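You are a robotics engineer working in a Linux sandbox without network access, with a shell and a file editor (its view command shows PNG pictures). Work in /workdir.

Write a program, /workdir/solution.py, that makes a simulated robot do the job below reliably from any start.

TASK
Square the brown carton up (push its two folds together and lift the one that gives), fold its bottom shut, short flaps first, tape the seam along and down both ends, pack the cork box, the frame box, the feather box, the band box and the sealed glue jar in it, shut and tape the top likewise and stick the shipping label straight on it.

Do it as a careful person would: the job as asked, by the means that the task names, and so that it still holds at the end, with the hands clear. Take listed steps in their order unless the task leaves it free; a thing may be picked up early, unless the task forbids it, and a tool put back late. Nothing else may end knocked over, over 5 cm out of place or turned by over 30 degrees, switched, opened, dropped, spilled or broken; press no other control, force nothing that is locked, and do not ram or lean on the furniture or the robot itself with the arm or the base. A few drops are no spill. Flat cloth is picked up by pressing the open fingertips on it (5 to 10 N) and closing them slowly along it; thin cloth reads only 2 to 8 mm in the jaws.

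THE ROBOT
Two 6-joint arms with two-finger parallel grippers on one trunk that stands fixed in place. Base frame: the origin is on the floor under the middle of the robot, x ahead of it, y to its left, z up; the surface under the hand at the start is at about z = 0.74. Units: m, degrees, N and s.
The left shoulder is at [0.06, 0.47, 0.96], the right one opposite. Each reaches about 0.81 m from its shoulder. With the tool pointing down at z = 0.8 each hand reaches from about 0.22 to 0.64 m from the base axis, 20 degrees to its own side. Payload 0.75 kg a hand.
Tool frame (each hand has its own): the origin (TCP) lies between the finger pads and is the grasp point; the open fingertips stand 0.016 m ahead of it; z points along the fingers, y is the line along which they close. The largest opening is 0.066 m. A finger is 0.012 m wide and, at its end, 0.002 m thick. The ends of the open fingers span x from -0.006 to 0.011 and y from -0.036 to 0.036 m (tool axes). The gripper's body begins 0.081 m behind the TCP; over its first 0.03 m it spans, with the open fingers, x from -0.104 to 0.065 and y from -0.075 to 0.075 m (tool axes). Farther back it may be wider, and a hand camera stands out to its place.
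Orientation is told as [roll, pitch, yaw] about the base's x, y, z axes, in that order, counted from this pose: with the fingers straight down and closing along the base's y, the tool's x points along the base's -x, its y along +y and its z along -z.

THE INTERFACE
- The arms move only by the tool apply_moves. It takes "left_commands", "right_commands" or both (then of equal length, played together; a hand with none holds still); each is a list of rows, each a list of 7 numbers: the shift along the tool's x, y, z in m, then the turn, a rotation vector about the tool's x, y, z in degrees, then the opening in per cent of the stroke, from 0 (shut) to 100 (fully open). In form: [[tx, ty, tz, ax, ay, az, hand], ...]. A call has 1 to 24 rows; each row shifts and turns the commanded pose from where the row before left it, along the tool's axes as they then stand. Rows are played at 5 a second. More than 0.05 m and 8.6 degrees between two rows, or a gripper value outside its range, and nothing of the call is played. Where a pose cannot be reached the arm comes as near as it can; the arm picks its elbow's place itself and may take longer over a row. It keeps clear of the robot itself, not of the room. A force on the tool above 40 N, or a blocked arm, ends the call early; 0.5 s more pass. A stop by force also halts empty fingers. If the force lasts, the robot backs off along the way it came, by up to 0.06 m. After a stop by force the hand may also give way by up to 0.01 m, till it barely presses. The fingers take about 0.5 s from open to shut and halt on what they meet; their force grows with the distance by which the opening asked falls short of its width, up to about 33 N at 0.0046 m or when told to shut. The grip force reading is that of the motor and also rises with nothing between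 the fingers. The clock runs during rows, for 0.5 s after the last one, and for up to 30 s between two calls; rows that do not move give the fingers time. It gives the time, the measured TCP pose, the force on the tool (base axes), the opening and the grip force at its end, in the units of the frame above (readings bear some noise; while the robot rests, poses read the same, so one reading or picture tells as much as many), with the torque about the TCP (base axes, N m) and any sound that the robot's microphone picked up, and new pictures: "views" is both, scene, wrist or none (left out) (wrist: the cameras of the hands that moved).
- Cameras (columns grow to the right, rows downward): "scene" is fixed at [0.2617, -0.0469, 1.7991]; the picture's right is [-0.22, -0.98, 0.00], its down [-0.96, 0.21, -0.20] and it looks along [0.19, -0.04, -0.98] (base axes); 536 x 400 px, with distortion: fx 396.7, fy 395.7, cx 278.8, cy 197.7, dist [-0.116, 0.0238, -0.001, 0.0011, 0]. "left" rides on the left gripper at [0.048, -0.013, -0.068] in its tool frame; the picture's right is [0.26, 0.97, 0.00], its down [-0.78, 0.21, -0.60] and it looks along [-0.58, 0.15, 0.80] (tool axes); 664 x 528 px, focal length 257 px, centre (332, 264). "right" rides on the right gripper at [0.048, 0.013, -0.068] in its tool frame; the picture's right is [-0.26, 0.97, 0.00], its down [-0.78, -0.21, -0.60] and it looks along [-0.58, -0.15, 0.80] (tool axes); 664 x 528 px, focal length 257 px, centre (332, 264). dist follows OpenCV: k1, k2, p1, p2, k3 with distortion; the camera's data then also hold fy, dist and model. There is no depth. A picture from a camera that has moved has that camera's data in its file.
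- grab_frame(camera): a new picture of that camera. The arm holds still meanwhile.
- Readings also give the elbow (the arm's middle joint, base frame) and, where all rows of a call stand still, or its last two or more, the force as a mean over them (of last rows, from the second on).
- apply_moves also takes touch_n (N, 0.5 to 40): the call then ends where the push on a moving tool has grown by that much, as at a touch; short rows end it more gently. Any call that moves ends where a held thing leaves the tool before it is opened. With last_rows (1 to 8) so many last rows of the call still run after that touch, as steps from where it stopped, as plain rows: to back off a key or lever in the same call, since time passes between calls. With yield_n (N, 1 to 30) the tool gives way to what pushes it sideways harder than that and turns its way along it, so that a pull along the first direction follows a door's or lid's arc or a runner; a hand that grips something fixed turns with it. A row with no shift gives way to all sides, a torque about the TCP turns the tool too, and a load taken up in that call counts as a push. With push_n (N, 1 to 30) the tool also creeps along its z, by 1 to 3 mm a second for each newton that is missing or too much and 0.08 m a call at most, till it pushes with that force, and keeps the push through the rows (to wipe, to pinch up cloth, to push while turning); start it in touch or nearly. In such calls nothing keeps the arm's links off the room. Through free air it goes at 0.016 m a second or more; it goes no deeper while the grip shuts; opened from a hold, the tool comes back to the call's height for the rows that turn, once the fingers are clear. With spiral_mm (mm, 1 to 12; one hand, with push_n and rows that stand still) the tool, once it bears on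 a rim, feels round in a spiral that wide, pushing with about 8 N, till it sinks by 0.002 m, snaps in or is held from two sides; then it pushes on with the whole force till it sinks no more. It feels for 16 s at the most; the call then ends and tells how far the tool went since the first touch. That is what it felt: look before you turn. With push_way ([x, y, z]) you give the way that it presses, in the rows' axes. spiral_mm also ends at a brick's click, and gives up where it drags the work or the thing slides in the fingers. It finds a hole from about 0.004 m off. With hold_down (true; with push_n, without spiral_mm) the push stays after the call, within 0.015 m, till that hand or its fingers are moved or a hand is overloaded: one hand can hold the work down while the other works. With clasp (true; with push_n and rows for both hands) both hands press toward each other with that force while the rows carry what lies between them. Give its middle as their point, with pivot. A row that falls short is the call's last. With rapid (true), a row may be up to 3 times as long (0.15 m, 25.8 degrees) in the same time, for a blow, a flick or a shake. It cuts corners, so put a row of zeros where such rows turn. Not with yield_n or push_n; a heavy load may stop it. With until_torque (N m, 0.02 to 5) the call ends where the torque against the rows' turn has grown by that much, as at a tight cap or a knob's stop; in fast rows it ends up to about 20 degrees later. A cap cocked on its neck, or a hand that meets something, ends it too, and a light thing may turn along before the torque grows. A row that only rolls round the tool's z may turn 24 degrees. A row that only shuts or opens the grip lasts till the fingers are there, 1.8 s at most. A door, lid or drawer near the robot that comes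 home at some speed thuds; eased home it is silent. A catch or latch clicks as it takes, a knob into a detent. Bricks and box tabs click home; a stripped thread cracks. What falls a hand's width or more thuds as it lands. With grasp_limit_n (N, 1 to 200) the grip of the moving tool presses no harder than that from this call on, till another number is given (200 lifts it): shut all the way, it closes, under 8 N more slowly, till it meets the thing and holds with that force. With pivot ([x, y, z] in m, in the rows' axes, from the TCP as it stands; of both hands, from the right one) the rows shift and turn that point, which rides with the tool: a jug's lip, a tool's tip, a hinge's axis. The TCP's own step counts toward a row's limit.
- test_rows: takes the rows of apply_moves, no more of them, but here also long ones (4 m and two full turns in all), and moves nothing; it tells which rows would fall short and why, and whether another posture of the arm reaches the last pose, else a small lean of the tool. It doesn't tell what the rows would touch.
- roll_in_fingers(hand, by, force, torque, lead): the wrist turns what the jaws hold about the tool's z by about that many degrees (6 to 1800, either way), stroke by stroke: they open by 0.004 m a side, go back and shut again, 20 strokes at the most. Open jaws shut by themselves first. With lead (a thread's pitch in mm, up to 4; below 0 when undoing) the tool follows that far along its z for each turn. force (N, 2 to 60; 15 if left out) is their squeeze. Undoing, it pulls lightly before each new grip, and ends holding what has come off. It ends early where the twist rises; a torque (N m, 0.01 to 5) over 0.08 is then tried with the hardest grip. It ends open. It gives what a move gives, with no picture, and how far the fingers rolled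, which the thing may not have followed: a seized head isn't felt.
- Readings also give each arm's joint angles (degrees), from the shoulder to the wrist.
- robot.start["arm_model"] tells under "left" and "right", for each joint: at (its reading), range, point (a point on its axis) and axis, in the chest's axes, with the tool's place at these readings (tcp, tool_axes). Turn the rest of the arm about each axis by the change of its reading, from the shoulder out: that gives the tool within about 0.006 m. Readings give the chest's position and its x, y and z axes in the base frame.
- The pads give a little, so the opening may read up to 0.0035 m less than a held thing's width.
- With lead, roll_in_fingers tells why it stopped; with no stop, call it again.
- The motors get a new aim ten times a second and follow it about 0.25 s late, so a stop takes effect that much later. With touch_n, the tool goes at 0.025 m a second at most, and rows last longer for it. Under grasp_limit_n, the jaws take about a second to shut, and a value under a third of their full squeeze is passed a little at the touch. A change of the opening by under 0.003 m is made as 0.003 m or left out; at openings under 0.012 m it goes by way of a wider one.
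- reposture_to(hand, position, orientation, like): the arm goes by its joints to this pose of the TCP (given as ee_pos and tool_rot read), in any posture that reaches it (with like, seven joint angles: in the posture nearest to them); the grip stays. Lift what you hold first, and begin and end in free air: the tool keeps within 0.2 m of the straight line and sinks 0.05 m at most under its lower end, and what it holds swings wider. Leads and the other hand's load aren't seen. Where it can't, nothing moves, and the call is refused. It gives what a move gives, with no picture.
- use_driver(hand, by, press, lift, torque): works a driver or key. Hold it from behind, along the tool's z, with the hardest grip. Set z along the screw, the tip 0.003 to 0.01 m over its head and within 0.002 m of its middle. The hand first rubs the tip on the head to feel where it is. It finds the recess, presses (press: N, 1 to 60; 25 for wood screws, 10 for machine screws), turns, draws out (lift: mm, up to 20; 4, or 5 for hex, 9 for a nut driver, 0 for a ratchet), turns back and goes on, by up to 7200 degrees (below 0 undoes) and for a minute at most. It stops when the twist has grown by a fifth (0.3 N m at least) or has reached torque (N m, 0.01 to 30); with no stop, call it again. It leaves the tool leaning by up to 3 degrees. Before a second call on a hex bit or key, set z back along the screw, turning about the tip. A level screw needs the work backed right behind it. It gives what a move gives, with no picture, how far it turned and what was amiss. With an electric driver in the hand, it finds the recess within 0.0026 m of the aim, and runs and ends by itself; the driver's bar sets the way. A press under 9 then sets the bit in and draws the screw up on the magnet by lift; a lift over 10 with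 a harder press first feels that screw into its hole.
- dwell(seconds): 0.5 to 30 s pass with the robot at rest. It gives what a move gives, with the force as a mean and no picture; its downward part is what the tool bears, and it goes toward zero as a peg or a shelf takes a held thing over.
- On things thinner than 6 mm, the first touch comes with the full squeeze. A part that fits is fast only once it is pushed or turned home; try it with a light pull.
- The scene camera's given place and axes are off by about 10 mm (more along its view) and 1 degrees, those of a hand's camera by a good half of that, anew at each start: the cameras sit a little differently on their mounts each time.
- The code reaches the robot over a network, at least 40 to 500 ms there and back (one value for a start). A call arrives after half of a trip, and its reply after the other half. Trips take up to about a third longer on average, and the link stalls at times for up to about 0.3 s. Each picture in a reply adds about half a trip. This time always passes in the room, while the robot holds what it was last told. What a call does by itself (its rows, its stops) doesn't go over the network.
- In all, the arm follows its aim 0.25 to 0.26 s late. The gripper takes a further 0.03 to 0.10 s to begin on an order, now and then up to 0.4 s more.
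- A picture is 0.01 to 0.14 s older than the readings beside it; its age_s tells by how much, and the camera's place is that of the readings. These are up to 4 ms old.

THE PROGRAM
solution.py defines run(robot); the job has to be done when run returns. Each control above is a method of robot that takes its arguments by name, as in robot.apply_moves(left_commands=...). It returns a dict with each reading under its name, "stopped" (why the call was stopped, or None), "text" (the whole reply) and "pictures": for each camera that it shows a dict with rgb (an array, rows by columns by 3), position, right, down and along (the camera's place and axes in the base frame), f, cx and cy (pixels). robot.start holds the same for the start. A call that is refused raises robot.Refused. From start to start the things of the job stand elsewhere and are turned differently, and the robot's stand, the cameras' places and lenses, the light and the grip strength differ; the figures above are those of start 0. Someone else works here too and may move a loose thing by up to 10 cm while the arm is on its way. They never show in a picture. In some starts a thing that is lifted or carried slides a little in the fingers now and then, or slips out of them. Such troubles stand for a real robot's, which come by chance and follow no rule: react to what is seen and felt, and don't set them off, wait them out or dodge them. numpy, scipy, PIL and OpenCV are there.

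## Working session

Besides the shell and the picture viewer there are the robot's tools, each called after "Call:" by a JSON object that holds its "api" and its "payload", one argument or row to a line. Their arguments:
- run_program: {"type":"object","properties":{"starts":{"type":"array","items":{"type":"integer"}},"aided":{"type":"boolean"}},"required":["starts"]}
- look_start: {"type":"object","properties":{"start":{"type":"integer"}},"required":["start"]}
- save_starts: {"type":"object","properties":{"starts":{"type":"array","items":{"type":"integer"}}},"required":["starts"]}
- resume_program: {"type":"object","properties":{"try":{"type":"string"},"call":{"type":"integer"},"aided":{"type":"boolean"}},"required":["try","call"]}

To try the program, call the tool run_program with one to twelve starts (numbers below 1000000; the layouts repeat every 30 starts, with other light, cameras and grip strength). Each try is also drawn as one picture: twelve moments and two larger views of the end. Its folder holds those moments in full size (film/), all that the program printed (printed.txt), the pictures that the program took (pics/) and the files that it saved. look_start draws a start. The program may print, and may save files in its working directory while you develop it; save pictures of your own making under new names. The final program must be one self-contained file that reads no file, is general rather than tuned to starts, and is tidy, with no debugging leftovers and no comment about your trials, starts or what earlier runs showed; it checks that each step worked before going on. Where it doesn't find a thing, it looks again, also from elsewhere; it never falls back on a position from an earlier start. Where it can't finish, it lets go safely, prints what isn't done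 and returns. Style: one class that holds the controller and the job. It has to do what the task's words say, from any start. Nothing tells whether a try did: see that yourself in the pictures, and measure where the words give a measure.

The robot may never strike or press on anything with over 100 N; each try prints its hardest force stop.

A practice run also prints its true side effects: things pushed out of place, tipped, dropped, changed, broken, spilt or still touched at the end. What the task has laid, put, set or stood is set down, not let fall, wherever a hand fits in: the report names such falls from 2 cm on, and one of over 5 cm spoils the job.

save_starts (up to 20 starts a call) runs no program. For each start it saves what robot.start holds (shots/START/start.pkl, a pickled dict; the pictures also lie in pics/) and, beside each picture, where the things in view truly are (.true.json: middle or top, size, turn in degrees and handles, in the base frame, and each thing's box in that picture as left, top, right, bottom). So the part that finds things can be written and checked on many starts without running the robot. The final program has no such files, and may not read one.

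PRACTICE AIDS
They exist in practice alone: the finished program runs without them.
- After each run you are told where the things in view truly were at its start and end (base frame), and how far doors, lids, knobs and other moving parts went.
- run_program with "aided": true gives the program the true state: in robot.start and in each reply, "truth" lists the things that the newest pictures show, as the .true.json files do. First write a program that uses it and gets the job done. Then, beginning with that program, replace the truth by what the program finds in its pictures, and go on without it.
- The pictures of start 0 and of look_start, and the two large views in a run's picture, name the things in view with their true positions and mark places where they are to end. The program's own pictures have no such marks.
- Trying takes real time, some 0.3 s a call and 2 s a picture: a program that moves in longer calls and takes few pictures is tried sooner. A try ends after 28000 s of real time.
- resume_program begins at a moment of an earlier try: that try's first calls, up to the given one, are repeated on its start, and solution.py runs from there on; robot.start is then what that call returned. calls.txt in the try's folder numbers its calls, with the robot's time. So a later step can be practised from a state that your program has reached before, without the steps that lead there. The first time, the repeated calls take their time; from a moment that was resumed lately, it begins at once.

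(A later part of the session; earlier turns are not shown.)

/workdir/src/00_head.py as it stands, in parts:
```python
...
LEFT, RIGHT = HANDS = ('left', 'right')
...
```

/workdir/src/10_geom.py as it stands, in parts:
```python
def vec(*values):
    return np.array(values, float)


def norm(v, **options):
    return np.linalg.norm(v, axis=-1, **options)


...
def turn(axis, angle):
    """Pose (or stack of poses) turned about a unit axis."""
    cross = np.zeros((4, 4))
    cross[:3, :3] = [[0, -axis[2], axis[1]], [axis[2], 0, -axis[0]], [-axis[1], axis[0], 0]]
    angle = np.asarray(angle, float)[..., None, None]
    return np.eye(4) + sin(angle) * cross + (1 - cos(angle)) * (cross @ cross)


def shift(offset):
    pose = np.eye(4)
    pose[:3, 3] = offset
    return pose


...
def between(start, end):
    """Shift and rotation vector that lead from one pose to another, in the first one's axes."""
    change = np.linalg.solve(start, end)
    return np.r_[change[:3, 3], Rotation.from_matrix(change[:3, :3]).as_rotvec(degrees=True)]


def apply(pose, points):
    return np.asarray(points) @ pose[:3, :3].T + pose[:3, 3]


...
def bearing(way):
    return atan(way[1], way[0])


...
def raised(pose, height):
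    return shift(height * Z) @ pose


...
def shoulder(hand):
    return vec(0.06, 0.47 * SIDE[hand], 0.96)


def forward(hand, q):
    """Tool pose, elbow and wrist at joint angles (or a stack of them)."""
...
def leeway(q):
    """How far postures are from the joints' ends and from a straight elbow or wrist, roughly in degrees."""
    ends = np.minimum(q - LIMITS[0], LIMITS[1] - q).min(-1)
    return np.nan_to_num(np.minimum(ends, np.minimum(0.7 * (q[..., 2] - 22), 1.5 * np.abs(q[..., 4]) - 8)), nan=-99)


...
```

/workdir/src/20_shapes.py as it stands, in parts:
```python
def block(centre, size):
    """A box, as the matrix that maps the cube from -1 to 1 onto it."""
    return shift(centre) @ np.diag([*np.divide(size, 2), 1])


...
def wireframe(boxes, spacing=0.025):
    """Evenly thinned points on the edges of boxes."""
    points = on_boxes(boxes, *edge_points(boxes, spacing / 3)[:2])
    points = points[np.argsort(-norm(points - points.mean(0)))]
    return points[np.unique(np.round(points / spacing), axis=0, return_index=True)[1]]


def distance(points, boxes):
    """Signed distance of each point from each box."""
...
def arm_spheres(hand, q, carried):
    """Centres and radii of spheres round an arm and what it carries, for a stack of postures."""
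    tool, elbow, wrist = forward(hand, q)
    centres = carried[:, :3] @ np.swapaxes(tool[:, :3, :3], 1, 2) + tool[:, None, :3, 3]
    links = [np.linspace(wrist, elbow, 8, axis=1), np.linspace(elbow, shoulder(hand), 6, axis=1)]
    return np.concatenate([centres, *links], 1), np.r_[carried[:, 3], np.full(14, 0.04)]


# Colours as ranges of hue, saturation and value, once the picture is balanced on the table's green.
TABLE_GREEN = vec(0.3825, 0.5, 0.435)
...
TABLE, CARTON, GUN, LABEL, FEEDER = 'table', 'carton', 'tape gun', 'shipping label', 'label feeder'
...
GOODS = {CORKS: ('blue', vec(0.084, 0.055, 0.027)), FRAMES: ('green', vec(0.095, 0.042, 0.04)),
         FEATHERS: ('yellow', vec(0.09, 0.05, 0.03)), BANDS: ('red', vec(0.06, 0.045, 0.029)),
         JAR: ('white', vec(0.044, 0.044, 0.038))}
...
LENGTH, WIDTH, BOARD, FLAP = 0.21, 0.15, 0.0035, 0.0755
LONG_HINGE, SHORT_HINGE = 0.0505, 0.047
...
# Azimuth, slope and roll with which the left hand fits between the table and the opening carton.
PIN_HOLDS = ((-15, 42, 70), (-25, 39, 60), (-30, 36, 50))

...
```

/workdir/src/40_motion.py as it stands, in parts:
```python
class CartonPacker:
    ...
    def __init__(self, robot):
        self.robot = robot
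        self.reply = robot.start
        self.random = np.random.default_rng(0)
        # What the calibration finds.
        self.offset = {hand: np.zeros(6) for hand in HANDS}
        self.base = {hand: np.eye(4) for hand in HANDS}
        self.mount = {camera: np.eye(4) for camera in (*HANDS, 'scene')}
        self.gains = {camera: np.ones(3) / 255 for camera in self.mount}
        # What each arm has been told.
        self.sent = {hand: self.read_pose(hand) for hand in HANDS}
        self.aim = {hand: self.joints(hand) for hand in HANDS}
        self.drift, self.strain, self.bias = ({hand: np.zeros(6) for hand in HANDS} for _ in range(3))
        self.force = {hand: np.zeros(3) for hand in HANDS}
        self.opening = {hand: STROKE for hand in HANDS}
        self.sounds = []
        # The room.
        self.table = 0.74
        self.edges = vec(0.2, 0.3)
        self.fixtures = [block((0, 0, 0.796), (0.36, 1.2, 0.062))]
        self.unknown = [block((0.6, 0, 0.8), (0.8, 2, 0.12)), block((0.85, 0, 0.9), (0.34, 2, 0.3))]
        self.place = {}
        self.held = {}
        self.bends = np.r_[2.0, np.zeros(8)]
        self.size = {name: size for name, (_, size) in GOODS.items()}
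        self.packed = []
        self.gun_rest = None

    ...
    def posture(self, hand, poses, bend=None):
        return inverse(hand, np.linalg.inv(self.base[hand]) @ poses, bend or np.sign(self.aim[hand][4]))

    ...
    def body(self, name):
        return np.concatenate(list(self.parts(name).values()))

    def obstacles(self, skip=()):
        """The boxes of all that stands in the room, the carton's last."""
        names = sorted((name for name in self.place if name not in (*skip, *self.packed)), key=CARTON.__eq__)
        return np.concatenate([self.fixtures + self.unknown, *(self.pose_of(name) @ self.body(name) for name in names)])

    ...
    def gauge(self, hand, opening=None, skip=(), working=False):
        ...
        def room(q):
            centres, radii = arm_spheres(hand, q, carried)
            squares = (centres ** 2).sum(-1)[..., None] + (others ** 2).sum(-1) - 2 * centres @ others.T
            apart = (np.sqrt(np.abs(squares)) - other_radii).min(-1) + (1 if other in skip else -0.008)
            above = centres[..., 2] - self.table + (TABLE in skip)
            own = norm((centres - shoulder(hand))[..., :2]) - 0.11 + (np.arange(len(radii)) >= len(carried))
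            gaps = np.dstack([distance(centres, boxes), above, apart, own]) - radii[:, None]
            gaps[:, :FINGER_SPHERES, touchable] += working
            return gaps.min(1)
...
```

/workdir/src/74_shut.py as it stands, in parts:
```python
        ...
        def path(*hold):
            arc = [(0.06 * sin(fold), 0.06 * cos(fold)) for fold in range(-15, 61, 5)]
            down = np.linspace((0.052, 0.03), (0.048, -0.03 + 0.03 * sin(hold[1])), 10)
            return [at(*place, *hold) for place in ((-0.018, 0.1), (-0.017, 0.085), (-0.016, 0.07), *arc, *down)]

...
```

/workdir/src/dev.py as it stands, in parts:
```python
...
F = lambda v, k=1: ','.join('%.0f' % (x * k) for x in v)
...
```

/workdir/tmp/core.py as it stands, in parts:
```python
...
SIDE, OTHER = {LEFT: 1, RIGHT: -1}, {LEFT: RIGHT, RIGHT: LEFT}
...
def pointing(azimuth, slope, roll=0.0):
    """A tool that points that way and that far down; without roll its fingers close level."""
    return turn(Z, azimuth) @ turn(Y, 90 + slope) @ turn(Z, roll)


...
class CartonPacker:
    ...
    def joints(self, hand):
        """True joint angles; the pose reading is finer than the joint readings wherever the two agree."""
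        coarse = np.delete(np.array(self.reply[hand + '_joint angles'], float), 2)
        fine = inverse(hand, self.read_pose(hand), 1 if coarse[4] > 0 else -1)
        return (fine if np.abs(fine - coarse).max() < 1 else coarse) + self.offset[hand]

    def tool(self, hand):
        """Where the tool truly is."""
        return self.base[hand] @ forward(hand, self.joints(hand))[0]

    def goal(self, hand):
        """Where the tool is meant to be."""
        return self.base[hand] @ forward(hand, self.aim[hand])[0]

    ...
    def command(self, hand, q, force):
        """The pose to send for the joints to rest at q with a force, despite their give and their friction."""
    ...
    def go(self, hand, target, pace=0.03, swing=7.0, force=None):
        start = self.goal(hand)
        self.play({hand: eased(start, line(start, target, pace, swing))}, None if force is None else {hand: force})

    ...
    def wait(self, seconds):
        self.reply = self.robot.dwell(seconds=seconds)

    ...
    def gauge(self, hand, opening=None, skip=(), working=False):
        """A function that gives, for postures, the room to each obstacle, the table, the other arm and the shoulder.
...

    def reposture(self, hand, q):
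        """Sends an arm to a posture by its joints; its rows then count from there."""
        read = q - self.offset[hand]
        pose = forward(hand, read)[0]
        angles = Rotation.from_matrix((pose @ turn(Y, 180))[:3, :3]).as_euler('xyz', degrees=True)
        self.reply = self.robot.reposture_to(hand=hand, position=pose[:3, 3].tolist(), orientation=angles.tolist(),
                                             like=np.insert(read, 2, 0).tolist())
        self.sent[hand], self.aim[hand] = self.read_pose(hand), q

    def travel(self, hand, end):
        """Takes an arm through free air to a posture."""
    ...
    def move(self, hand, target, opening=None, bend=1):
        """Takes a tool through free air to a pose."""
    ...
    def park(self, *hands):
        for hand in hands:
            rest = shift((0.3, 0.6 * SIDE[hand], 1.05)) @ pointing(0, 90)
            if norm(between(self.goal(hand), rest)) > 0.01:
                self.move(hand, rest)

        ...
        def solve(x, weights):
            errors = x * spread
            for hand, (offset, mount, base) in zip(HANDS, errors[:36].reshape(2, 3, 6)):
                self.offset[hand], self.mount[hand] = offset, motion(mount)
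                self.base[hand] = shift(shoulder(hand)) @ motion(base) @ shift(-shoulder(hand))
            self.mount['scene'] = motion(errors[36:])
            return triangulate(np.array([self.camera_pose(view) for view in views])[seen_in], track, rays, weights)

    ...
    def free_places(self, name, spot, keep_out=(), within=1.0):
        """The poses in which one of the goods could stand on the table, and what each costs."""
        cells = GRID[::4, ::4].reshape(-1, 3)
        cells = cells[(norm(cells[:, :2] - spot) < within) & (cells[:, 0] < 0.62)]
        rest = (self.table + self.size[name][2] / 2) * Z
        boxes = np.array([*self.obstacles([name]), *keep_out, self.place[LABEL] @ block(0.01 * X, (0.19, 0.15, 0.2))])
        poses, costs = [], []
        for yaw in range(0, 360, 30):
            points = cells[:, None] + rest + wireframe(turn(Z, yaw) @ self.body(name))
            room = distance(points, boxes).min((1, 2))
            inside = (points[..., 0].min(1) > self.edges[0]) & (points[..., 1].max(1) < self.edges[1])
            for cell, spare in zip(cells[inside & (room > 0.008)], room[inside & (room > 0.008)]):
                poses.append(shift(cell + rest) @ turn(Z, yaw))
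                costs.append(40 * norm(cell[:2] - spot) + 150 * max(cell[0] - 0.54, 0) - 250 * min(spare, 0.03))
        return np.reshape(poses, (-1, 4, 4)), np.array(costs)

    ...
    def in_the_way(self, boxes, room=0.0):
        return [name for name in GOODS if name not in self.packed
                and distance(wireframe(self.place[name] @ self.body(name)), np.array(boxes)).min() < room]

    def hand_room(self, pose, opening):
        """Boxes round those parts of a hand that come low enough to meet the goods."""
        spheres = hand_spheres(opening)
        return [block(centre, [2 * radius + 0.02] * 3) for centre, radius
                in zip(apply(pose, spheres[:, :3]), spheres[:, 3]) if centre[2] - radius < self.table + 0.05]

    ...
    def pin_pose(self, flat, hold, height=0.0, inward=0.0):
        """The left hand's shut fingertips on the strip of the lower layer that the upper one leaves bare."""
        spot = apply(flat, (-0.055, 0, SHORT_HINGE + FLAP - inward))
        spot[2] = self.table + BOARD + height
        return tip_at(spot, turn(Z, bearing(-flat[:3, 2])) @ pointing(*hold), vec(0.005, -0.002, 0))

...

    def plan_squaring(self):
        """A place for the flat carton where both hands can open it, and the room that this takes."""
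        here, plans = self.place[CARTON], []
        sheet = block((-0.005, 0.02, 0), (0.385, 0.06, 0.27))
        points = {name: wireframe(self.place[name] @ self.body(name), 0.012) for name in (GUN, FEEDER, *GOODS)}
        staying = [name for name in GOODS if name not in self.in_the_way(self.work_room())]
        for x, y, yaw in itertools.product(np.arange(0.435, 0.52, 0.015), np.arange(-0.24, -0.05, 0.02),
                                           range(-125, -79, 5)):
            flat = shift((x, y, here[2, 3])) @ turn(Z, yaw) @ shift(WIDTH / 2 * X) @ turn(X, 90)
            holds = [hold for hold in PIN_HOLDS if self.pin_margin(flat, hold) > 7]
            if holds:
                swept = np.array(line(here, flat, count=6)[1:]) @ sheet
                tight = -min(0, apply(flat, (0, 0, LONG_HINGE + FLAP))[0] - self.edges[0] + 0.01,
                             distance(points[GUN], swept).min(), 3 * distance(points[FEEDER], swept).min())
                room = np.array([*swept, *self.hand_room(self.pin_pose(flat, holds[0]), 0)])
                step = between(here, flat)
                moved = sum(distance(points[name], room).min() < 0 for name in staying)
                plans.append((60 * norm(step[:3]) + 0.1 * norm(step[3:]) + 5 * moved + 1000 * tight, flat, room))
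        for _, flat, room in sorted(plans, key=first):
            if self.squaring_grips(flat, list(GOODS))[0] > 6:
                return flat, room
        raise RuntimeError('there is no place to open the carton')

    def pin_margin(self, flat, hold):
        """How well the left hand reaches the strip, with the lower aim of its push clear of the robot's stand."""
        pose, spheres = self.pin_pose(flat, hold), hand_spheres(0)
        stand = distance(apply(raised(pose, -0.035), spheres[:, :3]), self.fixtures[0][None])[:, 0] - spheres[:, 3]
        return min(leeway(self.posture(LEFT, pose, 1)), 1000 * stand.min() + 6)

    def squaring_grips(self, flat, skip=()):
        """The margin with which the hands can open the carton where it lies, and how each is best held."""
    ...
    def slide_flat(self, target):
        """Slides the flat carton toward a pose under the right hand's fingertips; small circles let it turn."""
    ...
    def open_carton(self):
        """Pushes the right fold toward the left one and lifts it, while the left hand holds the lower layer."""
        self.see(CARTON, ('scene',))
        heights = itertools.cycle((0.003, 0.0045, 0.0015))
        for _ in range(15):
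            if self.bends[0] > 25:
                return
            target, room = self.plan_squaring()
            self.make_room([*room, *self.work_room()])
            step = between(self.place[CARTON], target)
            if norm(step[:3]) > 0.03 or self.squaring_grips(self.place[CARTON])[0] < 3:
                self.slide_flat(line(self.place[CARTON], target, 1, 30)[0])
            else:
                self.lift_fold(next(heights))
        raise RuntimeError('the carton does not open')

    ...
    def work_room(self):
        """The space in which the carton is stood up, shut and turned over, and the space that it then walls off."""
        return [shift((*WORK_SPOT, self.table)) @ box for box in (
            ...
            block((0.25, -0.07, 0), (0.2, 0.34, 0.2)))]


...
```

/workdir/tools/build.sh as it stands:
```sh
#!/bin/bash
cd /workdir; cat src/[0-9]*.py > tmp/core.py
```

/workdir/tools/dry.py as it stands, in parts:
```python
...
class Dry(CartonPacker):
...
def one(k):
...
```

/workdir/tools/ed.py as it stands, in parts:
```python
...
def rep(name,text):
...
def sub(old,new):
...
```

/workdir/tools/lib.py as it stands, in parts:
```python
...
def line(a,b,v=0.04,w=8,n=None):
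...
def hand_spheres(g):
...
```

```bash
cd /workdir && sed -n '/^def leeway/,/^$/p' src/10_geom.py; sed -n '/^def inverse/,/^$/p' src/10_geom.py; python3 - <<'EOF'
import sys; sys.path.insert(0,'tools')
from ed import *
sub('''            own = norm((centres - shoulder(hand))[..., :2]) - 0.11 + (np.arange(len(radii)) >= len(carried))
''','''            own = norm((centres - shoulder(hand))[..., :2]) - 0.11 + (np.arange(len(radii)) >= len(carried))
            own = np.minimum(own, distance(arm_spheres(hand, q - self.offset[hand], carried)[0], STAND)[..., 0])
''')
sub('''        self.fixtures = [block((0, 0, 0.796), (0.36, 1.2, 0.062))]''','''        self.fixtures = [*STAND]''')
sub('''# Colours as ranges''','''# What the arms stand on; the robot keeps them off it by their readings, not by their true places.
STAND = block((0, 0, 0.796), (0.36, 1.2, 0.062))[None]

# Colours as ranges''')
rep('pin_margin','''
    def pin_margin(self, flat, hold):
        """How well the left hand reaches the strip, with the lower aim of its push clear of the robot's stand."""
        q, spheres = self.posture(LEFT, self.pin_pose(flat, hold), 1), hand_spheres(0)
        aim = raised(forward(LEFT, q - self.offset[LEFT])[0], -0.035)
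        return min(leeway(q), 1000 * (distance(apply(aim, spheres[:, :3]), STAND)[:, 0] - spheres[:, 3]).min() + 3)
''')
EOF
tools/build.sh; cat > tmp/fm.py <<'EOF'
import sys; sys.argv=['',1,1]; sys.path.insert(0,'/workdir/tools')
from dry import *
P=Dry(1); P.place={CARTON:P.place[CARTON]}
z=P.place[CARTON][2,3]
ys=np.arange(-.32,0.03,.04)
print('yaw  '+' '.join('%9.2f'%y for y in ys))
for yaw in range(-160,-59,10):
    row=[]
    for y in ys:
        ok=[]
        for x in np.arange(.33,.56,.01):
            flat = shift((x, y, z)) @ turn(Z, yaw) @ shift(WIDTH / 2 * X) @ turn(X, 90)
            if max(P.pin_margin(flat,h) for h in PIN_HOLDS)>6 and P.squaring_grips(flat)[0]>5: ok.append(x)
        row.append('%.2f-%.2f'%(ok[0],ok[-1]) if ok else '    -    ')
    print('%4d'%yaw,*row)
EOF
python3 tmp/fm.py
```

```text
def leeway(q):
    """How far postures are from the joints' ends and from a straight elbow or wrist, roughly in degrees."""
    ends = np.minimum(q - LIMITS[0], LIMITS[1] - q).min(-1)
    return np.nan_to_num(np.minimum(ends, np.minimum(0.7 * (q[..., 2] - 22), 1.5 * np.abs(q[..., 4]) - 8)), nan=-99)

def inverse(hand, tool, bend):
    """Joint angles for tool poses, with the wrist bent down (1) or up (-1); NaN where out of reach."""
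    sense = -SIDE[hand]
    arm = tool[..., :3, 3] - tool[..., :3, 2] * HAND - shoulder(hand)
    span = norm(arm)
    span = np.where((span < UPPER_ARM + FOREARM) & (span > 0.05), span, np.nan)
    waist = atan(arm[..., 1], arm[..., 0])
    rise = np.degrees(np.arccos((UPPER_ARM ** 2 + span ** 2 - FOREARM ** 2) / (2 * UPPER_ARM * span)))
    inner = np.degrees(np.arccos((UPPER_ARM ** 2 + FOREARM ** 2 - span ** 2) / (2 * UPPER_ARM * FOREARM)))
    q2 = atan(norm(arm[..., :2]), arm[..., 2]) - rise - ELBOW_OFFSET
    q3 = 180 - inner + ELBOW_OFFSET
    m = turn(Y, 90 - q2 - q3) @ turn(Z, -waist) @ tool @ turn(Y, -90)
    q4 = atan(bend * m[..., 1, 0], -bend * m[..., 2, 0])
    q5 = bend * np.degrees(np.arccos(np.clip(m[..., 0, 0], -1, 1)))
    q6 = atan(bend * m[..., 0, 1], bend * m[..., 0, 2])
    return np.stack([sense * waist, q2, q3, sense * q4, q5, sense * q6], -1)

yaw      -0.32     -0.28     -0.24     -0.20     -0.16     -0.12     -0.08     -0.04     -0.00
-160     -         -         -         -     0.55-0.55 0.55-0.56 0.55-0.56 0.56-0.56     -    
-150     -         -         -         -     0.54-0.56 0.54-0.56 0.55-0.56 0.54-0.54 0.54-0.56
-140     -         -         -     0.52-0.55 0.53-0.56 0.55-0.55 0.52-0.54 0.52-0.56 0.52-0.56
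-130     -         -         -     0.49-0.54 0.48-0.56 0.48-0.52 0.49-0.55 0.49-0.56 0.49-0.56
-120     -         -         -     0.45-0.51 0.44-0.56 0.44-0.56 0.45-0.56 0.45-0.56 0.46-0.56
-110     -         -         -     0.46-0.46 0.46-0.55 0.46-0.56 0.46-0.56 0.46-0.56 0.46-0.56
-100     -         -         -         -     0.48-0.48 0.48-0.56 0.48-0.56 0.48-0.56 0.48-0.56
 -90     -         -         -         -         -         -     0.48-0.56 0.48-0.56 0.48-0.56
 -80     -         -         -         -         -         -         -     0.49-0.56 0.48-0.56
 -70     -         -         -         -         -         -         -         -     0.48-0.54
 -60     -         -         -         -         -         -         -         -         -    
```

```bash
cd /workdir && cat > tmp/sq2.py <<'EOF'
import sys; sys.argv=['',1,1]; sys.path.insert(0,'/workdir/tools')
from dry import *
OFF={'0':np.zeros(6),'bad':vec(-1.478, -0.316,  0.088,  2.016,  2.36 ,  0.1)}
def f(k):
  out=f'{k}:'
  for key,off in OFF.items():
    P=Dry(k); here=P.place[CARTON]; P.offset={LEFT:off,RIGHT:-off}
    sheet = block((0, 0, 0), (0.365, 1, 0.255)); wide=block((-.01, 0, 0), (0.385, 1, 0.255))
    pts={n:wireframe(P.place[n]@P.body(n),.012) for n in (GUN,FEEDER,LABEL)}
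    R=[]
    for x, y, yaw in itertools.product(np.arange(0.43, 0.53, 0.01), np.arange(-0.24, -0.03, 0.02), range(-130, -74, 5)):
        flat = shift((x, y, here[2, 3])) @ turn(Z, yaw) @ shift(WIDTH / 2 * X) @ turn(X, 90)
        if max(P.pin_margin(flat, hold) for hold in PIN_HOLDS) < 7: continue
        g=distance(pts[GUN],(flat@sheet)[None]).min(); fe=distance(np.vstack([pts[FEEDER],pts[LABEL]]),(flat@wide)[None]).min()
        sw=np.array(line(here, flat, count=8)[1:]) @ sheet
        gs=distance(pts[GUN],sw).min(); fs=distance(pts[FEEDER],sw).min()
        e=apply(flat,(0,0,LONG_HINGE+FLAP))[0]-P.edges[0]+.01
        R.append((-min(g,fe,gs,fs,e+.01,.015)+.01*norm(between(here,flat)[:3]),flat,(x,y,yaw),(g,gs,fe,fs,e)))
    for _,flat,p,m in sorted(R,key=first):
        if P.squaring_grips(flat,list(GOODS))[0]>6: break
    if _>-.008 or key=='0' and 0: out+=f' [{key}] %.2f,%.2f/%d'%p+' g%.0f gs%.0f f%.0f fs%.0f e%.0f'%tuple(1e3*np.array(m))
  return out
import multiprocessing as mp
print(*[l for l in mp.Pool(2).map(f,range(30)) if len(l)>4],sep='\n')
EOF
time python3 tmp/sq2.py
```

```text
1: [0] 0.45,-0.20/-120 g79 gs53 f-2 fs-2 e33 [bad] 0.46,-0.20/-115 g49 gs38 f-11 fs-7 e44
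2: [0] 0.44,-0.16/-120 g111 gs6 f8 fs24 e43 [bad] 0.47,-0.18/-110 g34 gs1 f5 fs23 e76
real	0m48.618s
user	1m30.924s
sys	0m0.086s
```

```bash
cd /workdir && cat > tmp/fm2.py <<'EOF'
import sys; sys.argv=['',1,1]; sys.path.insert(0,'/workdir/tools')
from dry import *
P=Dry(1); P.place={CARTON:P.place[CARTON]}
z=P.place[CARTON][2,3]
sp=hand_spheres(0)
for x,y,yaw in ((.45,-.2,-120),(.45,-.22,-120),(.45,-.24,-120),(.45,-.24,-110)):
    flat = shift((x, y, z)) @ turn(Z, yaw) @ shift(WIDTH / 2 * X) @ turn(X, 90)
    print(x,y,yaw,P.squaring_grips(flat))
    for h in (*PIN_HOLDS,(-15,42,50),(-10,42,70),(0,45,80),(-45,36,40),(-60,36,30),(-60,40,40)):
        pose=P.pin_pose(flat,h); q=P.posture(LEFT,pose,1); c=apply(pose,sp[:,:3]); loc=apply(np.linalg.inv(flat),c)
        print('  ',h,q.round(),'lee %.0f stand %.0f table %.0f flap %.0f'%(leeway(q),1e3*(distance(c-.035*Z,STAND)[:,0]-sp[:,3]).min(),1e3*(c[20:,2]-sp[20:,3]-P.table).min(),1e3*(loc[20:,2]-sp[20:,3]-.126).min()))
EOF
python3 tmp/fm2.py
```

```text
0.45 -0.2 -120 (np.float64(8.04259894898485), (-25, 39, 60), (70, 15, 1))
   (-15, 42, 70) [ 73.  61.  62. -59.  24.   6.] lee 9 stand -5 table 19 flap 15
   (-25, 39, 60) [ 71.  59.  69. -77.  12.  27.] lee 11 stand 8 table 16 flap 13
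   (-30, 36, 50) [  69.   58.   72. -117.    8.   72.] lee 4 stand 23 table 15 flap 12
   (-15, 42, 50) [ 73.  61.  62. -59.  24.  26.] lee 9 stand 16 table 26 flap 13
   (-10, 42, 70) [ 74.  63.  58. -58.  30.   9.] lee 7 stand -3 table 19 flap 16
   (0, 45, 80) [ 76.  68.  46. -48.  43.  -4.] lee 2 stand -7 table 23 flap 11
   (-45, 36, 40) [  64.   58.   72.  111.   10. -158.] lee 6 stand 50 table 17 flap -8
   (-60, 36, 30) [  59.   60.   66.   82.   25. -131.] lee 10 stand 78 table 13 flap -32
   (-60, 40, 40) [  60.   60.   64.   67.   25. -126.] lee 10 stand 64 table 23 flap -32
0.45 -0.22 -120 (np.float64(1.5232325637822877), (-25, 39, 60), (70, 15, 1))
   (-15, 42, 70) [ 74.  65.  52. -51.  27.  -2.] lee 5 stand -5 table 19 flap 15
   (-25, 39, 60) [ 71.  62.  61. -61.  14.  11.] lee 8 stand 8 table 16 flap 13
   (-30, 36, 50) [ 70.  61.  65. -87.   8.  43.] lee 4 stand 23 table 15 flap 12
   (-15, 42, 50) [ 73.  65.  52. -51.  27.  17.] lee 5 stand 16 table 26 flap 13
   (-10, 42, 70) [ 75.  67.  48. -51.  33.   1.] lee 3 stand -3 table 19 flap 16
   (0, 45, 80) [ 76.  76.  29. -43.  49. -12.] lee -6 stand -7 table 23 flap 11
   (-45, 36, 40) [  65.   61.   65.   88.    8. -134.] lee 4 stand 50 table 17 flap -8
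   (-60, 36, 30) [  60.   64.   59.   74.   25. -121.] lee 6 stand 78 table 13 flap -32
   (-60, 40, 40) [  61.   64.   56.   59.   26. -116.] lee 6 stand 64 table 23 flap -32
0.45 -0.24 -120 (np.float64(-2.1682266278713302), (-30, 36, 50), (70, 15, 1))
   (-15, 42, 70) [ 74.  71.  40. -43.  32. -11.] lee -1 stand -5 table 19 flap 15
   (-25, 39, 60) [ 72.  66.  52. -48.  18.  -3.] lee 4 stand 8 table 16 flap 13
   (-30, 36, 50) [ 71.  65.  56. -60.  10.  16.] lee 5 stand 23 table 15 flap 12
   (-15, 42, 50) [ 74.  71.  40. -43.  32.   9.] lee -1 stand 16 table 26 flap 13
   (-10, 42, 70) [ 75.  74.  34. -44.  38.  -8.] lee -4 stand -3 table 19 flap 16
   (0, 45, 80) [77. nan nan nan nan nan] lee -99 stand -7 table 23 flap 11
   (-45, 36, 40) [  66.   65.   57.   58.    9. -104.] lee 5 stand 50 table 17 flap -8
   (-60, 36, 30) [  61.   68.   50.   64.   26. -109.] lee 2 stand 78 table 13 flap -32
   (-60, 40, 40) [  62.   69.   46.   50.   28. -106.] lee 1 stand 64 table 23 flap -32
0.45 -0.24 -110 (np.float64(-4.597579266888559), (-30, 36, 50), (50, 0, 1))
   (-15, 42, 70) [77. nan nan nan nan nan] lee -99 stand -6 table 19 flap 15
   (-25, 39, 60) [ 76.  78.  28. -43.  35.  -2.] lee -8 stand -1 table 16 flap 13
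   (-30, 36, 50) [ 75.  73.  40. -52.  25.  15.] lee -3 stand 0 table 15 flap 12
   (-15, 42, 50) [77. nan nan nan nan nan] lee -99 stand 3 table 26 flap 13
   (-10, 42, 70) [78. nan nan nan nan nan] lee -99 stand -4 table 19 flap 16
   (0, 45, 80) [79. nan nan nan nan nan] lee -99 stand -6 table 23 flap 11
   (-45, 36, 40) [ 70.  69.  48. -25.  10. -12.] lee 1 stand 36 table 17 flap -8
   (-60, 36, 30) [ 66.  70.  46.  47.  16. -85.] lee 0 stand 57 table 13 flap -32
   (-60, 40, 40) [ 66.  71.  42.  31.  21. -78.] lee -1 stand 51 table 23 flap -32
```

```bash
cd /workdir && python3 - <<'EOF'
import sys; sys.path.insert(0,'tools')
from ed import *
sub("PIN_HOLDS = ((-15, 42, 70), (-25, 39, 60), (-30, 36, 50))","PIN_HOLDS = ((-15, 42, 70), (-25, 39, 60), (-20, 40, 50), (-30, 36, 50))\n# The space over the flat carton, in its own frame, with what its opening takes beside it.\nSHEET = block((-0.008, 0, 0), (0.385, 0.4, 0.262))")
rep('plan_squaring','''
    def cramped(self, flats):
        """By how much the flat carton lacks room, on its way through poses or when it opens in the last one."""
        gaps = [distance(wireframe(self.place[name] @ self.body(name)), np.array(flats) @ SHEET).min() * weight
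                for name, weight in ((GUN, 0.5), (FEEDER, 2), (LABEL, 0.5))]
        overhang = self.edges[0] - 0.01 - apply(flats[-1], (0, 0, LONG_HINGE + FLAP))[0]
        return np.maximum([overhang, *np.negative(gaps)], 0).sum()

    def plan_squaring(self):
        """A place for the flat carton where both hands can open it, and the room that this takes."""
        here, plans = self.place[CARTON], []
        staying = [wireframe(self.place[name] @ self.body(name)) for name in GOODS
                   if name not in self.in_the_way(self.work_room())]
        for x, y, yaw in itertools.product(np.arange(0.43, 0.52, 0.01), np.arange(-0.22, -0.05, 0.02),
                                           range(-125, -79, 5)):
            flat = shift((x, y, here[2, 3])) @ turn(Z, yaw) @ shift(WIDTH / 2 * X) @ turn(X, 90)
            hold = next((hold for hold in PIN_HOLDS if self.pin_margin(flat, hold) > 7), None)
            if hold:
                way, step = line(here, flat, count=6)[1:], between(here, flat)
                room = np.array([*way @ SHEET, *self.hand_room(self.pin_pose(flat, hold), 0)])
                moved = sum(distance(points, room).min() < 0.003 for points in staying)
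                plans.append((60 * norm(step[:3]) + 0.1 * norm(step[3:]) + 5 * moved + 1000 * self.cramped(way),
                              flat, room))
        for _, flat, room in sorted(plans, key=first):
            if self.squaring_grips(flat, list(GOODS))[0] > 6:
                return flat, room
        raise RuntimeError('there is no place to open the carton')
''')
sub('''            step = between(self.place[CARTON], target)
            if norm(step[:3]) > 0.03 or self.squaring_grips(self.place[CARTON])[0] < 3:
                self.slide_flat(line(self.place[CARTON], target, 1, 30)[0])
''','''            here = self.place[CARTON]
            if (norm(between(here, target)[:3]) > 0.03 or self.squaring_grips(here)[0] < 3
                    or self.cramped([here]) > self.cramped([target]) + 0.012):
                self.slide_flat(line(here, target, 1, 30)[0])
''')
sub('''        boxes = np.array([*self.obstacles([name]), *keep_out, self.place[LABEL] @ block(0.01 * X, (0.19, 0.15, 0.2))])
''','''        boxes = np.array([*self.obstacles([name]), *keep_out, self.place[LABEL] @ block(0.01 * X, (0.19, 0.15, 0.2)),
                          self.place[GUN] @ block((-0.2, 0.0315, 0), (0.3, 0.115, 0.2))])
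''')
EOF
tools/build.sh; cat > tmp/sq.py <<'EOF'
import sys; sys.argv=['',1,1]; sys.path.insert(0,'/workdir/tools')
from dry import *
def f(k):
  out=f'{k}:'
  for off in (np.zeros(6),vec(-1.478, -0.316,  0.088,  2.016,  2.36 ,  0.1)):
    P=Dry(k); here=P.place[CARTON]; P.offset={LEFT:off,RIGHT:-off}; t=time.time()
    try: flat,room=P.plan_squaring()
    except Exception as e: return f'{k} {e}'
    out+=f" {flat[0,3]:.2f},{flat[1,3]:.2f}/{bearing(flat[:3,0]):.0f} c{1e3*P.cramped(line(here,flat,count=6)[1:]):.0f},{1e3*P.cramped([flat]):.0f}"
  return out+' %.0fs'%(time.time()-t)
import multiprocessing as mp
print(*mp.Pool(2).map(f,range(30)),sep=' | ')
EOF
python3 tmp/sq.py
```

```text
0: 0.45,-0.23/-105 c0,0 0.43,-0.23/-115 c0,0 2s | 1: 0.41,-0.26/-120 c38,0 0.41,-0.26/-120 c38,0 2s | 2: 0.43,-0.25/-110 c0,0 0.44,-0.25/-110 c0,0 2s | 3: 0.47,-0.25/-110 c0,0 0.47,-0.25/-110 c0,0 2s | 4: 0.51,-0.19/-95 c0,0 0.51,-0.19/-95 c0,0 2s | 5: 0.49,-0.21/-100 c0,0 0.49,-0.21/-100 c0,0 2s | 6: 0.42,-0.27/-115 c0,0 0.43,-0.27/-115 c0,0 2s | 7: 0.51,-0.13/-85 c0,0 0.51,-0.13/-85 c0,0 2s | 8: 0.45,-0.27/-115 c0,0 0.45,-0.27/-115 c0,0 2s | 9: 0.51,-0.19/-95 c0,0 0.51,-0.19/-95 c0,0 2s | 10: 0.42,-0.25/-115 c0,0 0.43,-0.25/-115 c0,0 2s | 11: 0.47,-0.13/-95 c0,0 0.50,-0.14/-90 c0,0 2s | 12: 0.47,-0.25/-110 c0,0 0.47,-0.25/-110 c0,0 2s | 13: 0.47,-0.21/-100 c1,1 0.46,-0.19/-105 c0,0 2s | 14: 0.43,-0.13/-110 c0,0 0.44,-0.13/-110 c0,0 2s | 15: 0.49,-0.23/-105 c0,0 0.49,-0.23/-105 c0,0 2s | 16: 0.43,-0.21/-110 c0,0 0.44,-0.21/-110 c0,0 2s | 17: 0.48,-0.19/-95 c0,0 0.49,-0.19/-95 c0,0 3s | 18: 0.43,-0.19/-110 c0,0 0.41,-0.20/-120 c0,0 3s | 19: 0.48,-0.17/-95 c0,0 0.48,-0.17/-100 c0,0 3s | 20: 0.43,-0.19/-110 c0,0 0.43,-0.19/-115 c0,0 2s | 21: 0.42,-0.27/-115 c0,0 0.43,-0.27/-115 c0,0 3s | 22: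 0.42,-0.27/-115 c0,0 0.43,-0.27/-115 c0,0 3s | 23: 0.45,-0.27/-115 c0,0 0.45,-0.27/-115 c0,0 3s | 24: 0.47,-0.25/-110 c0,0 0.47,-0.25/-110 c0,0 3s | 25: 0.43,-0.19/-110 c0,0 0.44,-0.19/-110 c0,0 2s | 26: 0.49,-0.23/-105 c0,0 0.49,-0.23/-105 c0,0 2s | 27: 0.42,-0.27/-115 c0,0 0.43,-0.27/-115 c0,0 2s | 28: 0.43,-0.19/-110 c0,0 0.43,-0.19/-115 c0,0 3s | 29: 0.40,-0.24/-120 c0,0 0.41,-0.24/-120 c0,0 2s
```

```bash
cd /workdir && python3 - <<'EOF'
import sys; sys.path.insert(0,'tools')
from ed import *
rep('plan_squaring','''
    def plan_squaring(self):
        """A place for the flat carton where both hands can open it, the next stop on the way and the room needed."""
        here, plans = self.place[CARTON], []
        staying = [wireframe(self.place[name] @ self.body(name)) for name in GOODS
                   if name not in self.in_the_way(self.work_room())]
        for x, y, yaw in itertools.product(np.arange(0.43, 0.52, 0.01), np.arange(-0.22, -0.05, 0.02),
                                           range(-125, -79, 5)):
            flat = shift((x, y, here[2, 3])) @ turn(Z, yaw) @ shift(WIDTH / 2 * X) @ turn(X, 90)
            hold = next((hold for hold in PIN_HOLDS if self.pin_margin(flat, hold) > 7), None)
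            step, part = between(here, flat), line(here, flat, 1, 30)[0]
            for stop in (part, shift(flat[:3, 3] - part[:3, 3]) @ part) if hold else ():
                way = [*line(here, stop, count=3), *line(stop, flat, count=3)]
                room = np.array([*way @ SHEET, *self.hand_room(self.pin_pose(flat, hold), 0)])
                moved = sum(distance(points, room).min() < 0.003 for points in staying)
                cost = 60 * norm(step[:3]) + 0.1 * norm(step[3:]) + 5 * moved + 1000 * self.cramped(way)
                plans.append((cost, flat, stop, room))
        for _, flat, stop, room in sorted(plans, key=first):
            if self.squaring_grips(flat, list(GOODS))[0] > 6:
                return flat, stop, room
        raise RuntimeError('there is no place to open the carton')
''')
sub("target, room = self.plan_squaring()","target, stop, room = self.plan_squaring()")
sub("self.slide_flat(line(here, target, 1, 30)[0])","self.slide_flat(stop)")
EOF
tools/build.sh; sed -i 's/flat,room=P.plan/flat,stop,room=P.plan/; s/line(here,flat,count=6)\[1:\]/line(here,stop,count=4)+line(stop,flat,count=4)/' tmp/sq.py; python3 tmp/sq.py | tr '|' '\n' | grep -v "c0,0 .* c0,0"; V=1 W=130 python3 tools/dry.py 1 1 | sed 's/(.[0-9]*,)//g' | cut -c1-110
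```

```text
0: 0.42,-0.23/-115 c0,0 0.43,-0.23/-115 c1,0 4s 
 1: 0.40,-0.24/-120 c36,22 0.41,-0.26/-120 c23,0 4s 
 13: 0.47,-0.21/-100 c1,1 0.43,-0.21/-115 c2,0 4s 
0 18s c64 p29 (0.43,-0.20,-115) co  
1 27s c88 p41 (0.44,-0.26,-125) cofr   
2 22s c79 p36 (0.45,-0.24,-115) frco  
3 21s c77 p36 (0.48,-0.22,-110) cogl  
4 13s c51 p24 (0.52,-0.16,-95) co 
5 14s c48 p22 (0.49,-0.18,-100)   
6 29s c110 p50 (0.43,-0.24,-115) cofrBAGL  
7 10s c36 p17 (0.50,-0.10,-85)  
8 19s c63 p29 (0.46,-0.24,-115) co  
9 18s c67 p31 (0.52,-0.16,-95) cogl 
10 15s c52 p24 (0.43,-0.22,-115) fe 
11 10s c35 p17 (0.48,-0.10,-95)  
12 18s c68 p31 (0.48,-0.22,-110) frco 
13 15s c46 p22 (0.47,-0.18,-100)   
14 15s c48 p22 (0.44,-0.10,-110)   
15 18s c69 p31 (0.50,-0.20,-105) COfr LEE travel:824 l 3 [ 42.  66.  26.  13.  73. -42.] LEE pick:1122 l 3 [ 4
16 19s c65 p29 (0.44,-0.18,-110) co  
17 10s c36 p17 (0.49,-0.16,-95)  
18 10s c36 p17 (0.44,-0.16,-110)  
19 5s c25 p12 (0.48,-0.15,-91)  
20 11s c35 p17 (0.44,-0.16,-110)  
21 15s c51 p24 (0.43,-0.24,-115) co 
22 15s c52 p24 (0.43,-0.24,-115) co 
23 19s c67 p31 (0.46,-0.24,-115) coFR 
24 20s c65 p29 (0.48,-0.22,-110) BA  
25 12s c34 p17 (0.44,-0.16,-110)  
26 15s c53 p24 (0.50,-0.20,-105) co 
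27 22s c84 p38 (0.43,-0.24,-115) coFRGL 
28 17s c45 p22 (0.44,-0.16,-110)   
29 19s c67 p31 (0.42,-0.22,-120) glfr 
```

```bash
cd /workdir && python3 - <<'EOF'
import sys; sys.path.insert(0,'tools')
from ed import *
sub('''                cost = 60 * norm(step[:3]) + 0.1 * norm(step[3:]) + 5 * moved + 1000 * self.cramped(way)
                plans.append((cost, flat, stop, room))
''','''                cost = 60 * norm(step[:3]) + 0.1 * norm(step[3:]) + 5 * moved
                plans.append((cost + 500 * self.cramped(way) + 1000 * self.cramped([flat]), flat, stop, room))
''')
EOF
cat > tmp/e2.py <<'EOF'
def main(P):
    h=RIGHT
    A=shift((.4,-.3,1.0))@pointing(0,70); B=shift((.45,-.2,.98))@pointing(30,60)
    def probe(tag):
        out=[]
        for T in (A,B):
            P.move(h,T); out.append(F(between(np.eye(4),np.linalg.solve(shift(P.goal(h)[:3,3]),shift(P.tool(h)[:3,3])))[:3],1e3)+' q'+','.join('%.1f'%x for x in P.joints(h)-P.aim[h]))
        P.park(h); print(tag,*out,'park',F((P.tool(h)-P.goal(h))[:3,3],1e3),'sent',F((P.sent[h]-P.goal(h))[:3,3],1e3))
    P.park(*HANDS); probe('first'); probe('again')
    for k in range(2):
        P.reposture(h,P.aim[h]); print(' after',F((P.tool(h)-P.goal(h))[:3,3],1e3),repr(P.reply['text'][:150])); P.wait(2); print(' dwell',F((P.tool(h)-P.goal(h))[:3,3],1e3))
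        probe('inplace')
    for d in (vec(0,-10,0,0,0,0),vec(0,10,0,0,0,0),vec(10,0,0,0,0,0),vec(0,0,0,0,0,30)):
        P.reposture(h,P.aim[h]+d); print(' after',F((P.tool(h)-P.goal(h))[:3,3],1e3)); probe(str(d))
EOF
tools/build.sh; cat tmp/core.py src/dev.py tmp/e2.py > solution.py
```

```text
(no output)
```

Call:
{"api": "run_program", "payload": {
  "starts": [0],
  "aided": true
}}

```text
start 0: the program ran to its end; ended at 95 s after 34 calls; force stops 0; side effects: none; picture: runs/095_start0/film.png
truly, at the start (base frame, m): brown carton middle [0.39, -0.174, 0.742], turned -68.0 degrees; cork box middle [0.325, 0.031, 0.753], turned 174.0 degrees; brown carton inside top [0.348, -0.191, 0.818], turned -68.0 degrees; frame box middle [0.448, 0.032, 0.76], turned 171.0 degrees; feather box middle [0.336, 0.216, 0.755], turned 150.0 degrees; band box middle [0.481, 0.24, 0.754], turned 179.0 degrees; sealed glue jar middle [0.467, 0.149, 0.759], turned -27.0 degrees; shipping label middle [0.568, 0.125, 0.815], turned -110.0 degrees; brown carton left bottom flap middle [0.3, -0.178, 0.748], turned to 0.0 degrees (shut 90.0, open 0.0); brown carton left wall middle [0.378, -0.146, 0.748], turned to 2.0 degrees (shut 90.0, open 0.0); brown carton front bottom flap middle [0.307, -0.208, 0.742], turned to 0.0 degrees (shut 90.0, open 0.0); brown carton left top flap middle [0.457, -0.115, 0.748], turned to 0.0 degrees (shut 90.0, open 0.0); brown carton front top flap middle [0.472, -0.141, 0.742], turned to 0.0 degrees (shut 90.0, open 0.0); brown carton back bottom flap middle [0.363, -0.347, 0.751], turned to 0.0 degrees (shut 90.0, open 0.0); brown carton back wall middle [0.446, -0.313, 0.751], turned to 178.0 degrees (shut 90.0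, open 0.0); label feeder middle [0.593, 0.116, 0.777], turned -110.0 degrees
truly, at the end (base frame, m): brown carton middle [0.39, -0.174, 0.742], turned -68.0 degrees; cork box middle [0.325, 0.031, 0.753], turned 174.0 degrees; brown carton inside top [0.348, -0.191, 0.818], turned -68.0 degrees; frame box middle [0.448, 0.032, 0.76], turned 171.0 degrees; feather box middle [0.336, 0.216, 0.755], turned 150.0 degrees; band box middle [0.481, 0.24, 0.754], turned 179.0 degrees; sealed glue jar middle [0.467, 0.149, 0.759], turned -27.0 degrees; shipping label middle [0.568, 0.125, 0.815], turned -110.0 degrees; glued skirt middle [0.355, -0.758, 0.781], turned 90.0 degrees; glued skirt middle [0.445, -0.758, 0.781], turned 90.0 degrees; red tape gun middle [0.476, -0.519, 0.769], turned 13.0 degrees; glued skirt middle [0.4, -0.842, 0.781], turned 90.0 degrees; glued skirt middle [0.535, -0.758, 0.781], turned 90.0 degrees; brown carton right bottom flap middle [0.378, -0.373, 0.744], turned to -0.0 degrees (shut 90.0, open 0.0); brown carton back bottom flap middle [0.363, -0.347, 0.751], turned to 0.0 degrees (shut 90.0, open 0.0); glued skirt middle [0.49, -0.842, 0.781], turned 90.0 degrees
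truly, parts that move: brown carton left bottom flap turns from 90 (shut) to 0 (open) degrees: 0 at the start, 0 to 0 on the way, 0 at the end; brown carton left wall turns from 90 (shut) to 0 (open) degrees: 2 at the start, 2 to 2 on the way, 2 at the end; brown carton front bottom flap turns from 90 (shut) to 0 (open) degrees: 0 at the start, 0 to 0 on the way, 0 at the end; brown carton left top flap turns from 90 (shut) to 0 (open) degrees: 0 at the start, 0 to 0 on the way, 0 at the end; brown carton front top flap turns from 90 (shut) to 0 (open) degrees: 0 at the start, 0 to 0 on the way, 0 at the end; brown carton back bottom flap turns from 90 (shut) to 0 (open) degrees: 0 at the start, 0 to 0 on the way, 0 at the end; brown carton back wall turns from 90 (shut) to 0 (open) degrees: 178 at the start, 178 to 178 on the way, 178 at the end; brown carton back top flap turns from 90 (shut) to 0 (open) degrees: 0 at the start, 0 to 0 on the way, 0 at the end
```

```bash
cd /workdir && cut -c1-260 runs/095_start0/printed.txt | head -30
```

```text
first 1,-1,-2 q-0.1,0.3,-0.0,-0.2,-0.1,-0.1 0,1,-1 q0.1,0.1,0.2,-0.1,-0.5,0.1 park 1,-1,-4 sent -2,0,1
again 1,-0,-2 q0.1,0.3,0.1,-0.4,-0.2,0.3 -1,1,-2 q0.1,0.2,-0.0,-0.1,0.2,0.5 park 1,-2,-5 sent -2,0,1
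 after 1,-1,-5 'time_s: 28.2\nleft_ee_pos: [0.3005, 0.6022, 1.0448]\nleft_tool_rot: [-0.9, 0.3, -0.1]\nleft_ft_force: [6.6, 2.8, 1.8]\nleft_moment: [0.04, 0.01, -0.04]\nle'
 dwell 1,-1,-5
inplace -0,-0,-7 q0.9,1.1,0.1,-2.0,0.3,1.6 1,1,-7 q0.6,1.0,-0.1,-2.1,0.0,1.8 park 1,1,-1 sent -2,0,1
 after 1,0,-1 'time_s: 41.1\nleft_ee_pos: [0.3005, 0.6022, 1.0448]\nleft_tool_rot: [-0.9, 0.3, -0.1]\nleft_ft_force: [4.6, 3.2, 1.6]\nleft_moment: [0.03, -0.02, -0.03]\nl'
 dwell 1,0,-1
inplace 1,-0,-6 q0.2,0.9,0.1,-0.5,-0.1,0.3 -2,0,-9 q0.2,0.9,0.3,-0.3,0.1,0.4 park 1,-1,-6 sent -2,0,1
 after 2,-2,-7
[  0. -10.   0.   0.   0.   0.] 3,-0,-0 q0.8,0.6,-0.5,-2.3,0.4,1.4 2,0,-5 q0.5,0.9,-0.3,-2.2,0.1,1.5 park 1,0,1 sent -2,0,1
 after 0,0,0
[ 0. 10.  0.  0.  0.  0.] 1,-0,-8 q0.1,1.2,0.0,-0.3,0.1,-0.2 -1,1,-11 q0.0,1.2,0.2,0.2,-0.0,0.0 park 1,-1,-6 sent -2,0,1
 after -0,-2,-5
[10.  0.  0.  0.  0.  0.] 1,1,-3 q0.9,0.5,0.1,-1.9,-0.2,1.1 -1,3,-5 q0.9,0.8,-0.1,-2.2,-0.0,1.8 park 2,1,-0 sent -2,0,1
 after -0,1,-1
[ 0.  0.  0.  0.  0. 30.] 4,-3,-8 q-0.3,1.5,-0.3,-0.8,0.3,0.5 4,-1,-11 q-0.2,1.7,-0.5,-0.8,0.2,0.6 park 2,-2,-4 sent -2,0,1
ALL DONE 34
END 16:09:09 cpu 0 pics 0
                                                                                                                                                                                                                                                                    
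```

```bash
cd /workdir && python3 - <<'EOF'
import sys; sys.path.insert(0,'tools')
from ed import *
rep('reposture','''
    def reposture(self, hand, q):
        """Sends an arm to a posture by its joints; its rows then count from there."""
        pose = self.command(hand, q, 0 * Z)
        angles = Rotation.from_matrix((pose @ turn(Y, 180))[:3, :3]).as_euler('xyz', degrees=True)
        self.reply = self.robot.reposture_to(hand=hand, position=pose[:3, 3].tolist(), orientation=angles.tolist(),
                                             like=np.insert(q, 2, 0).tolist())
        self.sent[hand] = pose
''')
EOF
cat > tmp/e2.py <<'EOF'
def main(P):
    D=[]
    P.park(*HANDS)
    for h in HANDS:
        P.reposture(h,P.aim[h]); room=P.gauge(h); n=0
        while n<30:
            p=P.random.uniform((.25,-.2,.9),(.6,.55,1.05))*(1,SIDE[h],1)
            T=shift(p)@pointing(-40*SIDE[h]+P.random.uniform(-60,60),P.random.uniform(35,90),P.random.uniform(-120,120))
            q=P.posture(h,T,1)
            if leeway(q)>8 and room(q[None]).min()>.04:
                try: P.travel(h,q)
                except RuntimeError as e: print(e); continue
                n+=1; D.append((h,q,P.drift[h].copy(),P.joints(h)))
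                T2=shift(P.random.normal(size=3)*(.012,.012,.005)-.02*Z*(n%2))@T
                if leeway(P.posture(h,T2))>5: P.go(h,T2,.008); D.append((h,P.aim[h],P.drift[h].copy(),P.joints(h)))
        P.park(h)
    pickle.dump(D,open('sag.pkl','wb'))
EOF
tools/build.sh; cat tmp/core.py src/dev.py tmp/e2.py > solution.py
```

```text
(no output)
```

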